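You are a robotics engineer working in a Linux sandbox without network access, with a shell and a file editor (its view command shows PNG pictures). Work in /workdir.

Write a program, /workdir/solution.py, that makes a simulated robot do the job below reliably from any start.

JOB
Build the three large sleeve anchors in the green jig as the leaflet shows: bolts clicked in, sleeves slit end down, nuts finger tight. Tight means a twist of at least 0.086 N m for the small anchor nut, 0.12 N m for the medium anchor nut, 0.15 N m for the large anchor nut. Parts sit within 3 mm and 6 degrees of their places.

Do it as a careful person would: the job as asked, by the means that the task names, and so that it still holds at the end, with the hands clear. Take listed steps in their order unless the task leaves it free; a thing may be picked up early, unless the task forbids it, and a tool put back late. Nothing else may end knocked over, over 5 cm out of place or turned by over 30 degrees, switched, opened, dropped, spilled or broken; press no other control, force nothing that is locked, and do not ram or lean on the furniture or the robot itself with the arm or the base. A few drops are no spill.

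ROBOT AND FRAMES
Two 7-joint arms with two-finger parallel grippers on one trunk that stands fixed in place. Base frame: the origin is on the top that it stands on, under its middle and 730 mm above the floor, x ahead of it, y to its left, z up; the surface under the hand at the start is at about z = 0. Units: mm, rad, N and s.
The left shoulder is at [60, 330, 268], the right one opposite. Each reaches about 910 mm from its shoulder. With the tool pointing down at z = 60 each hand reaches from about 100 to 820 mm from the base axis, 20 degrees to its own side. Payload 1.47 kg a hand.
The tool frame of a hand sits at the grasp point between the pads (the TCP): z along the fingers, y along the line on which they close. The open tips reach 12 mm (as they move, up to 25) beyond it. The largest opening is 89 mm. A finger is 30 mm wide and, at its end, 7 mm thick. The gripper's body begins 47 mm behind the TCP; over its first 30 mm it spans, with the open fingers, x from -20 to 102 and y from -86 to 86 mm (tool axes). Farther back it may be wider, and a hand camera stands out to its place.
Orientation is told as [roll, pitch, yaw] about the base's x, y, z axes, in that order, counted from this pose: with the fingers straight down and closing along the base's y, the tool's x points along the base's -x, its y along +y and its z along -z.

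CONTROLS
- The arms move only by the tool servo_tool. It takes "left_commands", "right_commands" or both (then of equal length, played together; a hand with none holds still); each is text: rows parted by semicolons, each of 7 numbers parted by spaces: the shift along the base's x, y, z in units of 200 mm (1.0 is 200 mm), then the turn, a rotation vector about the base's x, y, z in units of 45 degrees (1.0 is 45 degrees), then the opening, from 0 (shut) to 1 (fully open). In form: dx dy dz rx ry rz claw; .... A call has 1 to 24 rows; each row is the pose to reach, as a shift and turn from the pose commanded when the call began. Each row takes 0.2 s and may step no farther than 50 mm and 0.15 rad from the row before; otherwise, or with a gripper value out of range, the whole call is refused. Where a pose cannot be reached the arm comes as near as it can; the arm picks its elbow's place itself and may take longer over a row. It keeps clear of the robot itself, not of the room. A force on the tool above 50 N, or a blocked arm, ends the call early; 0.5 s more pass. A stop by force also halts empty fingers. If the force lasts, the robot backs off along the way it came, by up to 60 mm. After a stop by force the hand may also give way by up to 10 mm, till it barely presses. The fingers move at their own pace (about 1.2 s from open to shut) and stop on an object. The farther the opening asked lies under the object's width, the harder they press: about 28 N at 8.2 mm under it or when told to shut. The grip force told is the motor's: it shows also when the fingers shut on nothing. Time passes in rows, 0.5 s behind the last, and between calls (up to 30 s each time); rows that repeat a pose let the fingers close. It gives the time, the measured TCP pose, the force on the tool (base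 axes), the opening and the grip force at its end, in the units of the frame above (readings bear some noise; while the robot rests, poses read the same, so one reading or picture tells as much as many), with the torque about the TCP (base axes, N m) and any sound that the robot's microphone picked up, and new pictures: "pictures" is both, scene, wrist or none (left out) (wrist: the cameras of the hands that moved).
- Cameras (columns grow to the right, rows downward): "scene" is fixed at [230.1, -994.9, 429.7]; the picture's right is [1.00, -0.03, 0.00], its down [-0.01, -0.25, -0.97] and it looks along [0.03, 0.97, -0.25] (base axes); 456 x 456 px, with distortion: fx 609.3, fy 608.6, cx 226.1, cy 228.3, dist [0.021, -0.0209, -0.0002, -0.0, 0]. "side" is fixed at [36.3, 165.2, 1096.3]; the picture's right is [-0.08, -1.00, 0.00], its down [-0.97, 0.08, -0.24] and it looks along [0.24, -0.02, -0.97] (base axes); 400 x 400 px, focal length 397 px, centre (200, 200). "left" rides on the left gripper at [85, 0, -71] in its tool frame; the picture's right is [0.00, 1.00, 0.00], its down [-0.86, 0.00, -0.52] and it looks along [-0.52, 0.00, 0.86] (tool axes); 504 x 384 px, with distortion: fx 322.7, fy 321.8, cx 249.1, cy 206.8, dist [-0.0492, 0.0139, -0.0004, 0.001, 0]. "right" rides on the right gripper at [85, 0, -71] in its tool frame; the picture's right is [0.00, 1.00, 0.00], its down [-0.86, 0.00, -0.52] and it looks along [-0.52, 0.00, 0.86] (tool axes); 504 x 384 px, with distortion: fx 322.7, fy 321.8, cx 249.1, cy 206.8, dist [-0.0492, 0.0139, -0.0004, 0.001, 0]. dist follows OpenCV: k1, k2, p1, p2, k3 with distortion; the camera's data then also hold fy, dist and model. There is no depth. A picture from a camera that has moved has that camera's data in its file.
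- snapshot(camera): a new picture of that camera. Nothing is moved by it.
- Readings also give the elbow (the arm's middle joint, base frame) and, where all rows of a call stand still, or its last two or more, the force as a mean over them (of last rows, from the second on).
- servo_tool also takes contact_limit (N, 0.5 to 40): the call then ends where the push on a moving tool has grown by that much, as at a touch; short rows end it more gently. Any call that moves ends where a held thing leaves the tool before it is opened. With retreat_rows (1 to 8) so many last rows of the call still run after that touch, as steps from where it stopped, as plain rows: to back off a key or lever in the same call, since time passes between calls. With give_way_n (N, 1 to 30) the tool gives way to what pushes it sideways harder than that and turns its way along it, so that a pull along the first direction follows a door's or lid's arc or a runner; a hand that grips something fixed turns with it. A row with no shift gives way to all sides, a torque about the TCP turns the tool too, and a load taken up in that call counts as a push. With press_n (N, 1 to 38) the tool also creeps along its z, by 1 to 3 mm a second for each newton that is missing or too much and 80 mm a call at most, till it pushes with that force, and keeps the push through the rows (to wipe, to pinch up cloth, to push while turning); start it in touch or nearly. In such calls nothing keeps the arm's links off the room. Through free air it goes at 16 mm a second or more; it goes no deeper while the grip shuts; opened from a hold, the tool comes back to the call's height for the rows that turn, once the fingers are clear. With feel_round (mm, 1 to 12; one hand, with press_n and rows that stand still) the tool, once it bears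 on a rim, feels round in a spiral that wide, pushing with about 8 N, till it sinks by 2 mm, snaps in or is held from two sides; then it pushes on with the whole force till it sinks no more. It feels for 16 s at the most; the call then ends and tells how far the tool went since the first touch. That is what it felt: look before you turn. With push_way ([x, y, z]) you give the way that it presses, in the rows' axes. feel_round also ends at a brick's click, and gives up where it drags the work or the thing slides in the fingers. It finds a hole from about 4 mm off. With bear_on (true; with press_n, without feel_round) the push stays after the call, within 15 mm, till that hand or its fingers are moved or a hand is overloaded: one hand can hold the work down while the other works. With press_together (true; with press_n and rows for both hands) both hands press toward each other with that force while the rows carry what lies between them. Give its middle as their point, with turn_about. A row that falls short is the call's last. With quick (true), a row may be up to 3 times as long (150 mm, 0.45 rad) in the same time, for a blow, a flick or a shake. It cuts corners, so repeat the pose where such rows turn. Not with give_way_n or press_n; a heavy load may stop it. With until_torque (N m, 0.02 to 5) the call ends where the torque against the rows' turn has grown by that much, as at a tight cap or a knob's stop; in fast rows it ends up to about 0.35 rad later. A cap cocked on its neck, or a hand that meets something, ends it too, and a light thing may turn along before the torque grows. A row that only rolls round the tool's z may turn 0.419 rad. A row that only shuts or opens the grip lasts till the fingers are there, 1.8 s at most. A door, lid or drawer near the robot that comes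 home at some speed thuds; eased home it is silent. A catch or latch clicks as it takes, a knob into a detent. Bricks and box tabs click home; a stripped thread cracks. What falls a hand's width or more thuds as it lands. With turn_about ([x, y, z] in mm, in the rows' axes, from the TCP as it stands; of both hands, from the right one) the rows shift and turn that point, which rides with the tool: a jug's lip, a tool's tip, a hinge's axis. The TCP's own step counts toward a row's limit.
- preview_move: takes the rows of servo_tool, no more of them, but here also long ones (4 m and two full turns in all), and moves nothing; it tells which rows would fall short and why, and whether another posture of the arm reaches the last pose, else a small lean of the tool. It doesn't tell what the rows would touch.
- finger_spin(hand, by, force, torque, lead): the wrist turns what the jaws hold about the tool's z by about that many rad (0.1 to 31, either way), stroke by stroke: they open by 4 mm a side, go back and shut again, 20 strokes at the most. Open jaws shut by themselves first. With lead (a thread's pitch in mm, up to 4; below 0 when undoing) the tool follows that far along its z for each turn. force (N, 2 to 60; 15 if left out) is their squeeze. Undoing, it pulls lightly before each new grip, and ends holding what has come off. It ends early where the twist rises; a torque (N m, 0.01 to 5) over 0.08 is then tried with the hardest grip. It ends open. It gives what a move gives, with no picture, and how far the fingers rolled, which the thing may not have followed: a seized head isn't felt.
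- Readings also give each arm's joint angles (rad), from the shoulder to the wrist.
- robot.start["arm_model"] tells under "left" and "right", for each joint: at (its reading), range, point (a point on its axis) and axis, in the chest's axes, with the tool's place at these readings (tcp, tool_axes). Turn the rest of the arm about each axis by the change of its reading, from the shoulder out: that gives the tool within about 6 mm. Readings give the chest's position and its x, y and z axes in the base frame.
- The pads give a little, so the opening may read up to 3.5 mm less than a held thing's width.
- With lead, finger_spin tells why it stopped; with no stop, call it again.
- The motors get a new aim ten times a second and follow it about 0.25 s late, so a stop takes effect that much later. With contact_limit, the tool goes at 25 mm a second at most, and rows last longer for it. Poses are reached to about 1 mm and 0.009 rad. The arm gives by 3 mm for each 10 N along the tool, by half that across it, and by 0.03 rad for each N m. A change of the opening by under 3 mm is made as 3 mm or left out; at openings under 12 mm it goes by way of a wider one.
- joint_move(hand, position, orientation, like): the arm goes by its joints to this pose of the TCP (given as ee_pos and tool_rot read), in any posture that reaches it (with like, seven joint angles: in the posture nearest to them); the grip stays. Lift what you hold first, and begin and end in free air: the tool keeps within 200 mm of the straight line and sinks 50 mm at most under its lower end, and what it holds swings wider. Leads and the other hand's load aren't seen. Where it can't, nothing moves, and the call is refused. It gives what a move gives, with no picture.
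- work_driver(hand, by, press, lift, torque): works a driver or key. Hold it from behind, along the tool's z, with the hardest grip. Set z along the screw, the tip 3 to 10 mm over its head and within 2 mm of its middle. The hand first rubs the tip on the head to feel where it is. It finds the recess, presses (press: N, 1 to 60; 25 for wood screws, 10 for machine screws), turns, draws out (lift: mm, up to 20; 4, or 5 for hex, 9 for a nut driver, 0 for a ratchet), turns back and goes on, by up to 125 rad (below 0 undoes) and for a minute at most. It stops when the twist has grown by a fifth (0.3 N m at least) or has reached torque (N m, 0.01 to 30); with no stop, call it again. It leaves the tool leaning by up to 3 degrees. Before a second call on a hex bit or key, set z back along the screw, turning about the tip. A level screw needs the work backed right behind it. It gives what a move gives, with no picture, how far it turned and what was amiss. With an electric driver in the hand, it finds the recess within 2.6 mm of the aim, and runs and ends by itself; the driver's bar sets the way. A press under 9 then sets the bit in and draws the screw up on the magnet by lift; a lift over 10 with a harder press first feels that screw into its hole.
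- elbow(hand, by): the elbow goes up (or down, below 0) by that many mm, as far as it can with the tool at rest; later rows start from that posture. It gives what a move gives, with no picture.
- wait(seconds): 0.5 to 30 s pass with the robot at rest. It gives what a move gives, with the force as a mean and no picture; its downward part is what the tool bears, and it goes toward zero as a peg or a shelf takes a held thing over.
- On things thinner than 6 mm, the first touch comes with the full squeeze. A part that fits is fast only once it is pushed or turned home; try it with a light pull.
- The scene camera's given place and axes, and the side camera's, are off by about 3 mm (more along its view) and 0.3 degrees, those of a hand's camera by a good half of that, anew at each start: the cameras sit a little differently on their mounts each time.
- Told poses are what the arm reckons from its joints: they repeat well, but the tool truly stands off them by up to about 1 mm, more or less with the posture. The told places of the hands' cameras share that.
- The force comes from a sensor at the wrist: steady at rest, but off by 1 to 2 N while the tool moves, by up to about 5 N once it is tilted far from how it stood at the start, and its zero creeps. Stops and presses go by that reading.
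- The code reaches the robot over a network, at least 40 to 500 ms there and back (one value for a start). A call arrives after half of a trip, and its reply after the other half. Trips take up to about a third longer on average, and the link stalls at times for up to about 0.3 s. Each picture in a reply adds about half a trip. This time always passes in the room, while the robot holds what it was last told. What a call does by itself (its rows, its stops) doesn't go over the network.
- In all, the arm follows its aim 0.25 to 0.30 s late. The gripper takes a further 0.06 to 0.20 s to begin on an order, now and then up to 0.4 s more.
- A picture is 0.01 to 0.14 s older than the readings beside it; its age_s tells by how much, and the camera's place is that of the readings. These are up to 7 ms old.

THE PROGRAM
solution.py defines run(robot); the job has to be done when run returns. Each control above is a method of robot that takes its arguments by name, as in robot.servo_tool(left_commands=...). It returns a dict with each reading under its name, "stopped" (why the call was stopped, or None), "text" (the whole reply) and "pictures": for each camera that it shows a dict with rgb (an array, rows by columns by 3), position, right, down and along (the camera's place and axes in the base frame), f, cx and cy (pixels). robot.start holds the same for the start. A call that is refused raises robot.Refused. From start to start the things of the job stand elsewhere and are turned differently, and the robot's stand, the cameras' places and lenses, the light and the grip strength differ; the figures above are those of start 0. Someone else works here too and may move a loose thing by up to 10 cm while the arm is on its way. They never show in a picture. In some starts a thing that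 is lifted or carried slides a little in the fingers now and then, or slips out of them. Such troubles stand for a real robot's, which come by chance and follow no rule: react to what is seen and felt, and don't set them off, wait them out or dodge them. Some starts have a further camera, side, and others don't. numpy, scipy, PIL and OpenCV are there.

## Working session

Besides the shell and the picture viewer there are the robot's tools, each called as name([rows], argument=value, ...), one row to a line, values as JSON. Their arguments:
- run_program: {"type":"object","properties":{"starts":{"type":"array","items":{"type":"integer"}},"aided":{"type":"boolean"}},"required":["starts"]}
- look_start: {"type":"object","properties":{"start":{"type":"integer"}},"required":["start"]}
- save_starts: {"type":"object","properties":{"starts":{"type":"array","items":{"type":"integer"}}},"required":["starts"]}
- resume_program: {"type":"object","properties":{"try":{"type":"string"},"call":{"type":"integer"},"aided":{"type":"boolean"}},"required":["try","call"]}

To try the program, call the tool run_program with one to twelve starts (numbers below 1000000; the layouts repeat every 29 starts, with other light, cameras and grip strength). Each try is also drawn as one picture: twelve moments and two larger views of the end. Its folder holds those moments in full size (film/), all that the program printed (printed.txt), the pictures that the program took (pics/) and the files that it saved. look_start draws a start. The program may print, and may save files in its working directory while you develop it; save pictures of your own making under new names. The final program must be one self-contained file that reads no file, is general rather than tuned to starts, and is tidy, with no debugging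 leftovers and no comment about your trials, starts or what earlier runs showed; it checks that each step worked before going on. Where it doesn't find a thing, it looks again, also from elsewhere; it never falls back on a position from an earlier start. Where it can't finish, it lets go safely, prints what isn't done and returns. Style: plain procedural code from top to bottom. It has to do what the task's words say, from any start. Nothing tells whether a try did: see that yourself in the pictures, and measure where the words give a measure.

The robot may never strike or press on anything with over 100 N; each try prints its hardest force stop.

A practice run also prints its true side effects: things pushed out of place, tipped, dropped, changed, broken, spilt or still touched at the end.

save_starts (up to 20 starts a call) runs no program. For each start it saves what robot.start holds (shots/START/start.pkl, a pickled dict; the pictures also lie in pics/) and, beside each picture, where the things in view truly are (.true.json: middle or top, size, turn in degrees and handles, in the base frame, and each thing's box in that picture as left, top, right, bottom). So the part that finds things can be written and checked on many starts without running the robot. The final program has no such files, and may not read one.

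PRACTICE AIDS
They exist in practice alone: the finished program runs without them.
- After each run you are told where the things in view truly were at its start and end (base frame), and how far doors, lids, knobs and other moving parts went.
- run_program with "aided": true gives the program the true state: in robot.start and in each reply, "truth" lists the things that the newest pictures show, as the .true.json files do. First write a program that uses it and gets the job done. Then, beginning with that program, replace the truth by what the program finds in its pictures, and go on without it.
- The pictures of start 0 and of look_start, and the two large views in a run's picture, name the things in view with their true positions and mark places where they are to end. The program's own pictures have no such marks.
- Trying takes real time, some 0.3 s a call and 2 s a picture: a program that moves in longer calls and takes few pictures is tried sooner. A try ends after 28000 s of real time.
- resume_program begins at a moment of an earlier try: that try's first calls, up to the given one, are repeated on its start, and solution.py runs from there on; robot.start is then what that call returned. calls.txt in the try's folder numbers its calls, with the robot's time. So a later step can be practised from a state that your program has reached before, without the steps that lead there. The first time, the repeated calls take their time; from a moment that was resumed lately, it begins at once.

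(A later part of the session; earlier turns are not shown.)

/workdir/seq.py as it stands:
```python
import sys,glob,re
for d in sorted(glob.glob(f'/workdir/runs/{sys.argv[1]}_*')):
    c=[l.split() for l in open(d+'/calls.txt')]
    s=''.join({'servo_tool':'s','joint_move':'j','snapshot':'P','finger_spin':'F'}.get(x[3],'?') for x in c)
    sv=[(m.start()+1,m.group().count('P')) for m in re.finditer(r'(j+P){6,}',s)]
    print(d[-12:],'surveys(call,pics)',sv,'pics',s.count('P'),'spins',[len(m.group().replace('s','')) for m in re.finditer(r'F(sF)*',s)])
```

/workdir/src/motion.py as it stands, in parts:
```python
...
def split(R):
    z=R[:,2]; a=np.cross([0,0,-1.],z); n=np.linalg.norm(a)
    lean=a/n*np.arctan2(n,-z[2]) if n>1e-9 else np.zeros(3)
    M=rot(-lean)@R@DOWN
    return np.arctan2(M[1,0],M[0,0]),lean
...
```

View /workdir/v/slits.png

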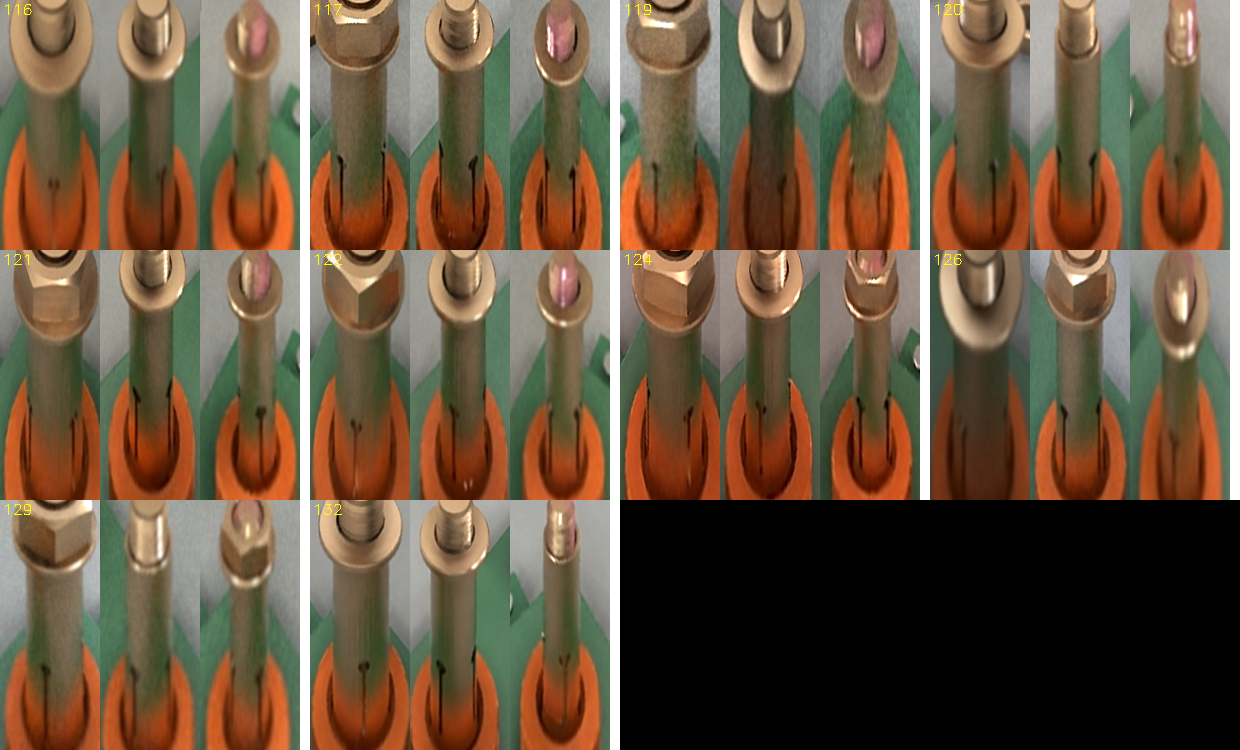

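View /workdir/v/m117.png

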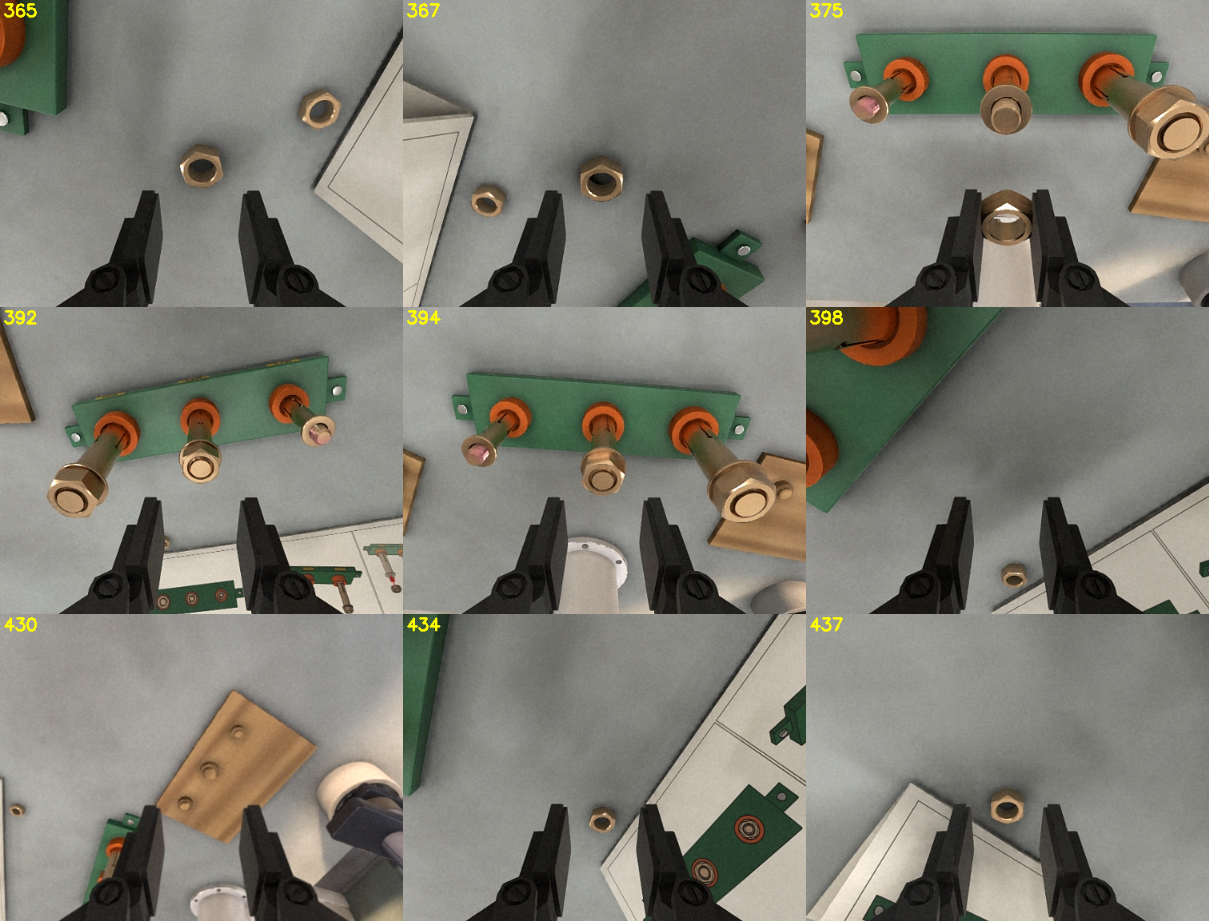

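run_program(starts=[133,136,137,138,139,140,142,143,144,147])

```text
start 133: the program ran to its end; ended at 1497 s after 474 calls; force stops 0; side effects: none; picture: runs/032_start133/film.png
truly, at the start (base frame, mm): small slit sleeve middle [407.0, 514.0, 29.0], turned 176.0 degrees; small anchor washer middle [345.0, -126.0, 19.0], turned -90.0 degrees; medium slit sleeve middle [186.0, 671.0, 10.0], turned -152.0 degrees; medium anchor washer middle [345.0, 6.0, 19.0], turned -90.0 degrees; large slit sleeve middle [352.0, 526.0, 41.0], turned -70.0 degrees; large anchor washer middle [345.0, -60.0, 19.0], turned -90.0 degrees; small cone bolt middle [271.0, 495.0, 54.0], turned -62.0 degrees; small anchor nut middle [365.0, 185.0, 5.0], turned 53.0 degrees; medium cone bolt middle [220.0, 593.0, 62.0], turned -62.0 degrees; medium anchor nut middle [526.0, -63.0, 6.0], turned 85.0 degrees; large cone bolt middle [245.0, 544.0, 69.0], turned -62.0 degrees; large anchor nut middle [114.0, -86.0, 8.0], turned -153.0 degrees; nut and washer board middle [310.0, -60.0, 11.0], turned -90.0 degrees; sleeve anchor leaflet middle [595.0, 249.0, 133.0], turned -99.0 degrees; bolt and sleeve board middle [214.0, 528.0, 15.0], turned -62.0 degrees
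truly, at the end (base frame, mm): small slit sleeve middle [290.0, 305.0, 61.0], turned 115.0 degrees; small anchor washer middle [290.0, 305.0, 92.0], turned -30.0 degrees; medium slit sleeve middle [290.0, 220.0, 67.0], turned -180.0 degrees; medium anchor washer middle [290.0, 221.0, 104.0], turned -75.0 degrees; large slit sleeve middle [290.0, 135.0, 73.0], turned -149.0 degrees; large anchor washer middle [290.0, 135.0, 116.0], turned -75.0 degrees; small cone bolt middle [290.0, 305.0, 59.0], turned -107.0 degrees; small anchor nut middle [290.0, 305.0, 98.0], turned 116.0 degrees; medium cone bolt middle [290.0, 220.0, 67.0], turned -152.0 degrees; medium anchor nut middle [290.0, 220.0, 111.0], turned 38.0 degrees; large cone bolt middle [290.0, 135.0, 74.0], turned -152.0 degrees; large anchor nut middle [290.0, 135.0, 125.0], turned 151.0 degrees

start 136: the program ran to its end; ended at 1485 s after 467 calls; force stops 0; side effects: none; picture: runs/032_start136/film.png
truly, at the start (base frame, mm): small slit sleeve middle [406.0, 128.0, 29.0], turned -156.0 degrees; small anchor washer middle [289.0, -358.0, 19.0], turned -79.0 degrees; medium slit sleeve middle [225.0, 299.0, 44.0], turned 134.0 degrees; medium anchor washer middle [264.0, -229.0, 19.0], turned -79.0 degrees; large slit sleeve middle [196.0, 50.0, 41.0], turned 78.0 degrees; large anchor washer middle [276.0, -293.0, 19.0], turned -79.0 degrees; small cone bolt middle [319.0, 256.0, 54.0], turned -95.0 degrees; small anchor nut middle [419.0, -28.0, 5.0], turned 16.0 degrees; medium cone bolt middle [328.0, 365.0, 62.0], turned -95.0 degrees; medium anchor nut middle [148.0, -223.0, 12.0], turned 46.0 degrees; large cone bolt middle [323.0, 311.0, 69.0], turned -95.0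 degrees; large anchor nut middle [99.0, 8.0, 8.0], turned -146.0 degrees; sleeve anchor leaflet middle [571.0, 48.0, 133.0], turned -98.0 degrees; nut and washer board middle [242.0, -300.0, 11.0], turned -79.0 degrees; bolt and sleeve board middle [289.0, 314.0, 15.0], turned -95.0 degrees
truly, at the end (base frame, mm): small slit sleeve middle [290.0, 105.0, 61.0], turned -154.0 degrees; small anchor washer middle [290.0, 105.0, 92.0], turned -19.0 degrees; medium slit sleeve middle [290.0, 20.0, 67.0], turned 104.0 degrees; medium anchor washer middle [290.0, 20.0, 104.0], turned -48.0 degrees; large slit sleeve middle [290.0, -65.0, 73.0], turned 77.0 degrees; large anchor washer middle [290.0, -65.0, 116.0], turned -50.0 degrees; small cone bolt middle [290.0, 105.0, 59.0], turned -125.0 degrees; small anchor nut middle [290.0, 105.0, 98.0], turned -59.0 degrees; medium cone bolt middle [290.0, 20.0, 67.0], turned -155.0 degrees; medium anchor nut middle [290.0, 20.0, 111.0], turned -117.0 degrees; large cone bolt middle [290.0, -65.0, 74.0], turned -161.0 degrees; large anchor nut middle [290.0, -65.0, 125.0], turned 50.0 degrees

start 137: the program ran to its end; ended at 1502 s after 912 calls; force stops 0; side effects: none; picture: runs/032_start137/film.png
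truly, at the start (base frame, mm): small slit sleeve middle [162.0, 200.0, 29.0], turned -100.0 degrees; small anchor washer middle [231.0, -358.0, 19.0], turned -89.0 degrees; medium slit sleeve middle [519.0, 310.0, 35.0], turned 176.0 degrees; medium anchor washer middle [227.0, -226.0, 19.0], turned -89.0 degrees; large slit sleeve middle [242.0, 191.0, 50.0], turned 167.0 degrees; large anchor washer middle [229.0, -292.0, 19.0], turned -89.0 degrees; small cone bolt middle [345.0, 195.0, 54.0], turned -90.0 degrees; small anchor nut middle [170.0, -85.0, 5.0], turned 137.0 degrees; medium cone bolt middle [345.0, 305.0, 62.0], turned -90.0 degrees; medium anchor nut middle [478.0, -329.0, 6.0], turned 163.0 degrees; large cone bolt middle [345.0, 250.0, 69.0], turned -90.0 degrees; large anchor nut middle [380.0, 14.0, 8.0], turned -141.0 degrees; sleeve anchor leaflet middle [537.0, -74.0, 133.0], turned -95.0 degrees; bolt and sleeve board middle [310.0, 250.0, 15.0], turned -90.0 degrees; nut and washer board middle [194.0, -292.0, 11.0], turned -89.0 degrees
truly, at the end (base frame, mm): small slit sleeve middle [93.0, 260.0, 8.0], turned 109.0 degrees; small anchor washer middle [231.0, -358.0, 19.0], turned -89.0 degrees; medium slit sleeve middle [290.0, -30.0, 67.0], turned 116.0 degrees; medium anchor washer middle [227.0, -226.0, 19.0], turned -89.0 degrees; large slit sleeve middle [290.0, -115.0, 73.0], turned 31.0 degrees; large anchor washer middle [229.0, -292.0, 19.0], turned -89.0 degrees; small cone bolt middle [290.0, 55.0, 59.0], turned -104.0 degrees; small anchor nut middle [170.0, -85.0, 5.0], turned 137.0 degrees; medium cone bolt middle [290.0, -30.0, 67.0], turned -136.0 degrees; medium anchor nut middle [478.0, -329.0, 6.0], turned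 163.0 degrees; large cone bolt middle [290.0, -115.0, 74.0], turned -139.0 degrees; large anchor nut middle [380.0, 14.0, 8.0], turned -141.0 degrees
Stopped: the small sleeve could not be put in its place. Not done: small sleeve, large washer, medium washer, small washer, large nut, medium nut, small nut

start 138: the program ran to its end; ended at 1222 s after 439 calls; force stops 0; side effects: none; picture: runs/032_start138/film.png
truly, at the start (base frame, mm): small slit sleeve middle [49.0, 544.0, 29.0], turned 97.0 degrees; small anchor washer middle [297.0, -176.0, 19.0], turned -90.0 degrees; medium slit sleeve middle [328.0, 102.0, 35.0], turned -145.0 degrees; medium anchor washer middle [296.0, -44.0, 19.0], turned -90.0 degrees; large slit sleeve middle [158.0, 178.0, 41.0], turned -5.0 degrees; large anchor washer middle [297.0, -110.0, 19.0], turned -90.0 degrees; small cone bolt middle [326.0, 398.0, 54.0], turned -92.0 degrees; small anchor nut middle [353.0, 177.0, 5.0], turned -25.0 degrees; medium cone bolt middle [329.0, 508.0, 62.0], turned -92.0 degrees; medium anchor nut middle [195.0, -265.0, 6.0], turned -17.0 degrees; large cone bolt middle [328.0, 453.0, 69.0], turned -92.0 degrees; large anchor nut middle [76.0, -199.0, 8.0], turned 29.0 degrees; sleeve anchor leaflet middle [528.0, 244.0, 133.0], turned -77.0 degrees; nut and washer board middle [262.0, -110.0, 11.0], turned -90.0 degrees; bolt and sleeve board middle [293.0, 454.0, 15.0], turned -92.0 degrees
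truly, at the end (base frame, mm): small slit sleeve middle [240.0, 255.0, 61.0], turned -23.0 degrees; small anchor washer middle [240.0, 255.0, 92.0], turned -60.0 degrees; medium slit sleeve middle [240.0, 170.0, 67.0], turned -148.0 degrees; medium anchor washer middle [240.0, 169.0, 104.0], turned -75.0 degrees; large slit sleeve middle [240.0, 85.0, 73.0], turned 114.0 degrees; large anchor washer middle [240.0, 85.0, 116.0], turned -90.0 degrees; small cone bolt middle [240.0, 255.0, 59.0], turned 172.0 degrees; small anchor nut middle [240.0, 255.0, 98.0], turned 35.0 degrees; medium cone bolt middle [240.0, 170.0, 67.0], turned -167.0 degrees; medium anchor nut middle [240.0, 170.0, 111.0], turned 29.0 degrees; large cone bolt middle [240.0, 85.0, 74.0], turned -161.0 degrees; large anchor nut middle [240.0, 85.0, 125.0], turned 78.0 degrees

start 139: the program ran to its end; ended at 1269 s after 527 calls; force stops 0; side effects: none; picture: runs/032_start139/film.png
truly, at the start (base frame, mm): small slit sleeve middle [360.0, 112.0, 29.0], turned 42.0 degrees; small anchor washer middle [360.0, -340.0, 19.0], turned -92.0 degrees; medium slit sleeve middle [160.0, 247.0, 35.0], turned -84.0 degrees; medium anchor washer middle [364.0, -208.0, 19.0], turned -92.0 degrees; large slit sleeve middle [200.0, 189.0, 41.0], turned -141.0 degrees; large anchor washer middle [362.0, -274.0, 19.0], turned -92.0 degrees; small cone bolt middle [369.0, 300.0, 54.0], turned -67.0 degrees; small anchor nut middle [117.0, -224.0, 5.0], turned -3.0 degrees; medium cone bolt middle [325.0, 401.0, 62.0], turned -67.0 degrees; medium anchor nut middle [258.0, -344.0, 15.0], turned 141.0 degrees; large cone bolt middle [347.0, 350.0, 69.0], turned -67.0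 degrees; large anchor nut middle [126.0, -169.0, 8.0], turned 8.0 degrees; sleeve anchor leaflet middle [589.0, -3.0, 133.0], turned -87.0 degrees; bolt and sleeve board middle [315.0, 337.0, 15.0], turned -67.0 degrees; nut and washer board middle [327.0, -273.0, 11.0], turned -92.0 degrees
truly, at the end (base frame, mm): small slit sleeve middle [360.0, 112.0, 29.0], turned 42.0 degrees; small anchor washer middle [360.0, -340.0, 19.0], turned -92.0 degrees; medium slit sleeve middle [160.0, 247.0, 35.0], turned -84.0 degrees; medium anchor washer middle [364.0, -208.0, 19.0], turned -92.0 degrees; large slit sleeve middle [200.0, 189.0, 41.0], turned -141.0 degrees; large anchor washer middle [362.0, -274.0, 19.0], turned -92.0 degrees; small cone bolt middle [290.0, 105.0, 59.0], turned -109.0 degrees; small anchor nut middle [117.0, -224.0, 5.0], turned -3.0 degrees; medium cone bolt middle [290.0, 20.0, 67.0], turned -141.0 degrees; medium anchor nut middle [258.0, -344.0, 15.0], turned 141.0 degrees; large cone bolt middle [290.0, -65.0, 74.0], turned -141.0 degrees; large anchor nut middle [126.0, -169.0, 8.0], turned 8.0 degrees
Stopped: the small bolt could not be put in its place. Not done: small bolt, large sleeve, medium sleeve, small sleeve, large washer, medium washer, small washer, large nut, medium nut, small nut

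start 140: the program ran to its end; ended at 1461 s after 468 calls; force stops 0; side effects: none; picture: runs/032_start140/film.png
truly, at the start (base frame, mm): small slit sleeve middle [387.0, 200.0, 29.0], turned 121.0 degrees; small anchor washer middle [345.0, -426.0, 19.0], turned -90.0 degrees; medium slit sleeve middle [388.0, 18.0, 35.0], turned -35.0 degrees; medium anchor washer middle [345.0, -294.0, 19.0], turned -90.0 degrees; large slit sleeve middle [112.0, -36.0, 41.0], turned 129.0 degrees; large anchor washer middle [345.0, -360.0, 19.0], turned -90.0 degrees; small cone bolt middle [282.0, 134.0, 54.0], turned -55.0 degrees; small anchor nut middle [278.0, -437.0, 14.0], turned 57.0 degrees; medium cone bolt middle [218.0, 224.0, 62.0], turned -55.0 degrees; medium anchor nut middle [179.0, -529.0, 6.0], turned -36.0 degrees; large cone bolt middle [250.0, 179.0, 69.0], turned -55.0 degrees; large anchor nut middle [374.0, -189.0, 8.0], turned 35.0 degrees; nut and washer board middle [310.0, -360.0, 11.0], turned -90.0 degrees; sleeve anchor leaflet middle [554.0, -28.0, 133.0], turned -97.0 degrees; bolt and sleeve board middle [221.0, 159.0, 15.0], turned -55.0 degrees
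truly, at the end (base frame, mm): small slit sleeve middle [290.0, 5.0, 61.0], turned 72.0 degrees; small anchor washer middle [290.0, 5.0, 92.0], turned -47.0 degrees; medium slit sleeve middle [290.0, -80.0, 67.0], turned -34.0 degrees; medium anchor washer middle [291.0, -80.0, 104.0], turned -45.0 degrees; large slit sleeve middle [290.0, -165.0, 73.0], turned 160.0 degrees; large anchor washer middle [290.0, -165.0, 116.0], turned -61.0 degrees; small cone bolt middle [290.0, 5.0, 59.0], turned -59.0 degrees; small anchor nut middle [290.0, 5.0, 98.0], turned -179.0 degrees; medium cone bolt middle [290.0, -80.0, 67.0], turned -10.0 degrees; medium anchor nut middle [290.0, -80.0, 111.0], turned 48.0 degrees; large cone bolt middle [290.0, -165.0, 74.0], turned -96.0 degrees; large anchor nut middle [290.0, -165.0, 125.0], turned 107.0 degrees

start 142: the program ran to its end; ended at 1275 s after 453 calls; force stops 0; side effects: none; picture: runs/032_start142/film.png
truly, at the start (base frame, mm): small slit sleeve middle [163.0, 253.0, 29.0], turned 138.0 degrees; small anchor washer middle [310.0, -474.0, 19.0], turned -91.0 degrees; medium slit sleeve middle [302.0, 214.0, 44.0], turned -153.0 degrees; medium anchor washer middle [311.0, -342.0, 19.0], turned -91.0 degrees; large slit sleeve middle [413.0, 196.0, 41.0], turned 10.0 degrees; large anchor washer middle [310.0, -408.0, 19.0], turned -91.0 degrees; small cone bolt middle [345.0, 145.0, 54.0], turned -90.0 degrees; small anchor nut middle [465.0, -339.0, 5.0], turned -150.0 degrees; medium cone bolt middle [345.0, 255.0, 62.0], turned -90.0 degrees; medium anchor nut middle [105.0, -230.0, 6.0], turned 179.0 degrees; large cone bolt middle [345.0, 200.0, 69.0], turned -90.0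 degrees; large anchor nut middle [407.0, -123.0, 8.0], turned 139.0 degrees; sleeve anchor leaflet middle [557.0, 31.0, 133.0], turned -86.0 degrees; bolt and sleeve board middle [310.0, 200.0, 15.0], turned -90.0 degrees; nut and washer board middle [275.0, -408.0, 11.0], turned -91.0 degrees
truly, at the end (base frame, mm): small slit sleeve middle [290.0, 6.0, 61.0], turned 168.0 degrees; small anchor washer middle [289.0, 5.0, 92.0], turned 0.0 degrees; medium slit sleeve middle [290.0, -80.0, 67.0], turned 177.0 degrees; medium anchor washer middle [290.0, -80.0, 104.0], turned -46.0 degrees; large slit sleeve middle [290.0, -165.0, 73.0], turned 100.0 degrees; large anchor washer middle [291.0, -165.0, 116.0], turned -46.0 degrees; small cone bolt middle [290.0, 5.0, 59.0], turned -113.0 degrees; small anchor nut middle [290.0, 5.0, 98.0], turned -75.0 degrees; medium cone bolt middle [290.0, -80.0, 67.0], turned -135.0 degrees; medium anchor nut middle [290.0, -80.0, 111.0], turned 117.0 degrees; large cone bolt middle [290.0, -165.0, 74.0], turned -118.0 degrees; large anchor nut middle [290.0, -165.0, 125.0], turned 95.0 degrees

start 143: the program ran to its end; ended at 1184 s after 446 calls; force stops 0; side effects: none; picture: runs/032_start143/film.png
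truly, at the start (base frame, mm): small slit sleeve middle [100.0, 671.0, 29.0], turned -33.0 degrees; small anchor washer middle [241.0, -12.0, 19.0], turned -79.0 degrees; medium slit sleeve middle [358.0, 293.0, 35.0], turned 150.0 degrees; medium anchor washer middle [215.0, 118.0, 19.0], turned -79.0 degrees; large slit sleeve middle [402.0, 496.0, 41.0], turned -30.0 degrees; large anchor washer middle [228.0, 53.0, 19.0], turned -79.0 degrees; small cone bolt middle [377.0, 578.0, 54.0], turned -85.0 degrees; small anchor nut middle [403.0, 282.0, 5.0], turned -175.0 degrees; medium cone bolt middle [368.0, 688.0, 62.0], turned -85.0 degrees; medium anchor nut middle [224.0, 354.0, 6.0], turned 160.0 degrees; large cone bolt middle [373.0, 633.0, 69.0], turned -85.0 degrees; large anchor nut middle [151.0, 157.0, 13.0], turned 33.0 degrees; sleeve anchor leaflet middle [576.0, 396.0, 133.0], turned -80.0 degrees; nut and washer board middle [193.0, 46.0, 11.0], turned -79.0 degrees; bolt and sleeve board middle [338.0, 630.0, 15.0], turned -85.0 degrees
truly, at the end (base frame, mm): small slit sleeve middle [290.0, 405.0, 61.0], turned -93.0 degrees; small anchor washer middle [290.0, 405.0, 92.0], turned -3.0 degrees; medium slit sleeve middle [290.0, 320.0, 67.0], turned 135.0 degrees; medium anchor washer middle [290.0, 321.0, 104.0], turned -18.0 degrees; large slit sleeve middle [290.0, 235.0, 73.0], turned -105.0 degrees; large anchor washer middle [290.0, 234.0, 116.0], turned -34.0 degrees; small cone bolt middle [290.0, 405.0, 59.0], turned -114.0 degrees; small anchor nut middle [290.0, 405.0, 98.0], turned -109.0 degrees; medium cone bolt middle [290.0, 320.0, 67.0], turned -121.0 degrees; medium anchor nut middle [290.0, 320.0, 111.0], turned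 -147.0 degrees; large cone bolt middle [290.0, 235.0, 74.0], turned -140.0 degrees; large anchor nut middle [290.0, 235.0, 125.0], turned -119.0 degrees

start 144: the program ran to its end; ended at 1309 s after 607 calls; force stops 0; side effects: none; picture: runs/032_start144/film.png
truly, at the start (base frame, mm): small slit sleeve middle [243.0, 99.0, 29.0], turned 59.0 degrees; small anchor washer middle [291.0, -405.0, 19.0], turned -89.0 degrees; medium slit sleeve middle [197.0, -15.0, 35.0], turned -54.0 degrees; medium anchor washer middle [289.0, -273.0, 19.0], turned -89.0 degrees; large slit sleeve middle [61.0, 168.0, 41.0], turned 112.0 degrees; large anchor washer middle [290.0, -339.0, 19.0], turned -89.0 degrees; small cone bolt middle [348.0, 245.0, 54.0], turned -80.0 degrees; small anchor nut middle [367.0, 27.0, 5.0], turned 121.0 degrees; medium cone bolt middle [328.0, 353.0, 62.0], turned -80.0 degrees; medium anchor nut middle [442.0, -351.0, 6.0], turned -17.0 degrees; large cone bolt middle [338.0, 299.0, 69.0], turned -80.0 degrees; large anchor nut middle [172.0, -336.0, 13.0], turned -66.0 degrees; sleeve anchor leaflet middle [517.0, -59.0, 133.0], turned -94.0 degrees; nut and washer board middle [255.0, -339.0, 11.0], turned -89.0 degrees; bolt and sleeve board middle [304.0, 293.0, 15.0], turned -80.0 degrees
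truly, at the end (base frame, mm): small slit sleeve middle [290.0, 56.0, 61.0], turned 58.0 degrees; small anchor washer middle [290.0, 56.0, 92.0], turned -14.0 degrees; medium slit sleeve middle [290.0, -29.0, 67.0], turned -40.0 degrees; medium anchor washer middle [290.0, -30.0, 104.0], turned -45.0 degrees; large slit sleeve middle [290.0, -115.0, 73.0], turned -158.0 degrees; large anchor washer middle [290.0, -115.0, 116.0], turned -44.0 degrees; small cone bolt middle [290.0, 55.0, 59.0], turned -90.0 degrees; small anchor nut middle [290.0, 55.0, 98.0], turned -59.0 degrees; medium cone bolt middle [290.0, -30.0, 67.0], turned -140.0 degrees; medium anchor nut middle [290.0, -30.0, 111.0], turned 139.0 degrees; large cone bolt middle [290.0, -115.0, 74.0], turned -139.0 degrees; large anchor nut middle [172.0, -336.0, 13.0], turned -66.0 degrees
Stopped: the large nut could not be put in its place. Not done: large nut

start 147: the program ran to its end; ended at 1255 s after 468 calls; force stops 0; side effects: none; picture: runs/032_start147/film.png
truly, at the start (base frame, mm): small slit sleeve middle [97.0, 189.0, 29.0], turned 144.0 degrees; small anchor washer middle [263.0, -444.0, 19.0], turned -94.0 degrees; medium slit sleeve middle [188.0, 282.0, 35.0], turned -31.0 degrees; medium anchor washer middle [273.0, -312.0, 19.0], turned -94.0 degrees; large slit sleeve middle [190.0, 16.0, 41.0], turned -128.0 degrees; large anchor washer middle [268.0, -378.0, 19.0], turned -94.0 degrees; small cone bolt middle [344.0, 133.0, 54.0], turned -93.0 degrees; small anchor nut middle [150.0, -535.0, 5.0], turned 98.0 degrees; medium cone bolt middle [349.0, 243.0, 62.0], turned -93.0 degrees; medium anchor nut middle [228.0, -259.0, 11.0], turned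 -90.0 degrees; large cone bolt middle [346.0, 188.0, 69.0], turned -93.0 degrees; large anchor nut middle [174.0, -79.0, 8.0], turned 6.0 degrees; sleeve anchor leaflet middle [518.0, 51.0, 133.0], turned -87.0 degrees; nut and washer board middle [233.0, -375.0, 11.0], turned -94.0 degrees; bolt and sleeve board middle [311.0, 190.0, 15.0], turned -93.0 degrees
truly, at the end (base frame, mm): small slit sleeve middle [291.0, 5.0, 61.0], turned 100.0 degrees; small anchor washer middle [291.0, 5.0, 92.0], turned -4.0 degrees; medium slit sleeve middle [291.0, -80.0, 67.0], turned 0.0 degrees; medium anchor washer middle [290.0, -80.0, 104.0], turned -50.0 degrees; large slit sleeve middle [291.0, -165.0, 73.0], turned -171.0 degrees; large anchor washer middle [291.0, -165.0, 116.0], turned -49.0 degrees; small cone bolt middle [290.0, 5.0, 59.0], turned -121.0 degrees; small anchor nut middle [290.0, 5.0, 98.0], turned -116.0 degrees; medium cone bolt middle [290.0, -80.0, 67.0], turned -138.0 degrees; medium anchor nut middle [290.0, -80.0, 111.0], turned -77.0 degrees; large cone bolt middle [290.0, -165.0, 74.0], turned -138.0 degrees; large anchor nut middle [290.0, -165.0, 125.0], turned 106.0 degrees
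```

```bash
cd /workdir && python3 seq.py 032; cat > mm.py <<'E'
import glob,cv2,numpy as np,sys
d='/workdir/runs/'+sys.argv[1]; a,b=int(sys.argv[2]),int(sys.argv[3]); sc=float(sys.argv[4]) if len(sys.argv)>4 else .6
c=[l.split() for l in open(d+'/calls.txt')]
snaps=[int(x[0]) for x in c if x[3]=='snapshot']
fs=sorted(glob.glob(d+'/pics/*.png'),key=lambda f:int(f.split('/')[-1].split('_')[0])); fs=fs[len(fs)-len(snaps):]
ims=[]
for s,f in zip(snaps,fs):
    if a<=s<=b:
        im=cv2.imread(f); im=np.clip(im*1.4,0,255).astype(np.uint8); cv2.putText(im,str(s)+f.split('_')[-1][0],(4,24),0,0.9,(0,255,255),2); ims.append(cv2.resize(im,None,fx=sc,fy=sc,interpolation=cv2.INTER_AREA))
n=int(1500/ims[0].shape[1])
while len(ims)%n: ims.append(ims[0]*0)
cv2.imwrite('/workdir/v/mm.png',np.vstack([np.hstack(ims[j:j+n]) for j in range(0,len(ims),n)]))
E
for s in 137 139 144; do echo $s; python3 - <<E
c=[l.split() for l in open('/workdir/runs/032_start$s/calls.txt')]
s=''.join({'servo_tool':'s','joint_move':'j','snapshot':'P','finger_spin':'F'}.get(x[3],'?') for x in c)
for i in range(0,len(s),100): print(i+1,s[i:i+100])
E
done
```

```text
032_start133 surveys(call,pics) [(3, 24)] pics 96 spins [2, 4, 4]
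032_start136 surveys(call,pics) [(3, 24)] pics 92 spins [2, 4, 4]
032_start137 surveys(call,pics) [(3, 24), (189, 14), (281, 15), (349, 14), (391, 14), (432, 14), (473, 14), (514, 14), (557, 14), (598, 14), (638, 14), (679, 14), (722, 14)] pics 227 spins []
032_start138 surveys(call,pics) [(3, 24)] pics 89 spins [2, 4, 4]
032_start139 surveys(call,pics) [(3, 24), (209, 42), (297, 30), (363, 30), (428, 30), (493, 16)] pics 195 spins []
032_start140 surveys(call,pics) [(3, 24), (371, 14)] pics 101 spins [2, 4, 4]
032_start142 surveys(call,pics) [(3, 24)] pics 89 spins [2, 4, 4]
032_start143 surveys(call,pics) [(3, 24)] pics 89 spins [4, 4, 2]
032_start144 surveys(call,pics) [(3, 24)] pics 102 spins [4, 4]
032_start147 surveys(call,pics) [(3, 24)] pics 91 spins [2, 4, 4]
137
1 ssjPjjPjPjPjPjPjPjPjPjPjPjPjPjPjjPjPjPjPjPjPjPjPjPjPsjPjPssssssjjPsssssssssssssssssssssPjPsjssssssss
101 ssssssPjPsjPjPssssssjjPsssssssssssssssssPjPsjPjPssssssjPssssssssssssssssPjPsjPjPssssssssjPjPjPjPjPjP
201 jPjPjjPjPjPjPjPjPsjPjPssssssjjjPsssssjPjjPssssssjPsssssjjPjPssssssjjPssssssssssPjPjPjPjPjPjPjPjjPjPj
301 PjPjPjPjPjPsjPjPssssssjjPssssssssssPjPsjjjsjjsjsjPjjPjPjPjPjPjjPjPjPjPjPjPjPjPjsjjjsjjsjjsjjPjPjPjPj
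401 PjPjjPjPjPjPjPjPjPjPjsjjjsjjjssjPjPjPjPjPjPjPjPjjPjPjPjPjPjPjsjjjsjjsjjsjPjPjPjPjPjPjPjPjjPjPjPjPjPj
501 PjsjjjsjjsjjsjjPjjPjPjPjPjPjjPjPjPjPjPjPjPjPjsjjjsjjsjjsjjPjPjPjPjPjPjjPjPjPjPjPjPjPjPjsjjjsjjjssjPj
601 PjPjPjPjPjPjPjjPjPjPjPjPjPjsjjjsjjjssjPjPjPjPjPjPjPjPjjPjPjPjPjPjPjsjjjsjjsjjsjjPjjPjPjPjPjPjjPjPjPj
701 PjPjPjPjPjsjjjsjjsjjsjjPjPjPjPjPjPjjPjPjPjPjPjPjPjPj
139
1 ssjPjjPjPjPjPjPjPjPjPjPjPjPjjPjPjPjPjPjPjPjPjPjPjPjPsjPjPssssssjjPsssssssssssssssssssPjPsjPjPssssssj
101 jPssssssssssssssPjPsjPjPssssssjPssssssssssssssssssPjPsjsssssssssssPjPsjPjPsssssssssjPjPsssssssssjPjP
201 ssssssssjPjPjPjPjPjPjPjPjjPjPjPjPjPjPjPjPjPjPjPjPjjPjPjPjPjPjPjPjPjPjPjPjPjPjPjjPjPjPjPjPjPjPjPsjjPj
301 PjjPjPjPjPjPjPjjPjPjPjPjPjPjPjPjPjPjPjPjPjPjPjPjjPjPjPjPjPjPjsjPjjPjPjPjPjPjPjPjPjPjjPjPjPjPjPjPjPjP
401 jPjPjPjPjPjPjjPjPjPjPjPjPjsjPjPjjPjPjPjPjPjPjjPjPjPjPjPjPjPjPjPjPjPjPjPjPjPjPjjPjPjPjPjPjPjsjPjjPjPj
501 PjPjPjPjPjPjPjjPjPjPjPjPjPj
144
1 ssjPjjPjPjPjPjPjPjPjPjPjPjPjPjPjjPjPjPjPjPjPjPjPjPjPsjPjPssssssjjPsssssssssssssssssssssPjPsjssssssss
101 sssssPjPsjPjPssssssjjPssssssssssssssssPjPsjPjPssssssjPssssssssssssssPjPsjPssssssjjPssssssssssPjPsjPj
201 PssssssjPssssssssssPjPsjjPjPssssssjPssssssssssPjPjsjPjPssssssjPsssssssssPjPsjjPjPssssssjjjPjPsssssss
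301 sssPjPsjjPjPssssssjjPsssssssssPjPsjjPjjjPssssssjjPjPsssssssFsFsFsFssPjPsjjPjjPssssssjjPsssssssFsFsFs
401 FssPjPsjPjjjsjPjjjsjPjjjsjPjjjsjPjjjsjPjjjsjPjjjsjPjjjsjPjjjsjPjjjsjPjjjsjPjjjsjPjjjsjPjjjsjPjjjsjPj
501 jjsjPjjjsjPjjjsjPjjjsjPjjjj
```

```bash
cd /workdir && python3 mm.py 032_start139 118 215 0.9 && cp v/mm.png v/m139.png; python3 mm.py 032_start137 172 352 0.5 && cp v/mm.png v/m137.png; python3 mm.py 032_start144 400 425 0.9 && cp v/mm.png v/m144.png
```

```text
(no output)
```

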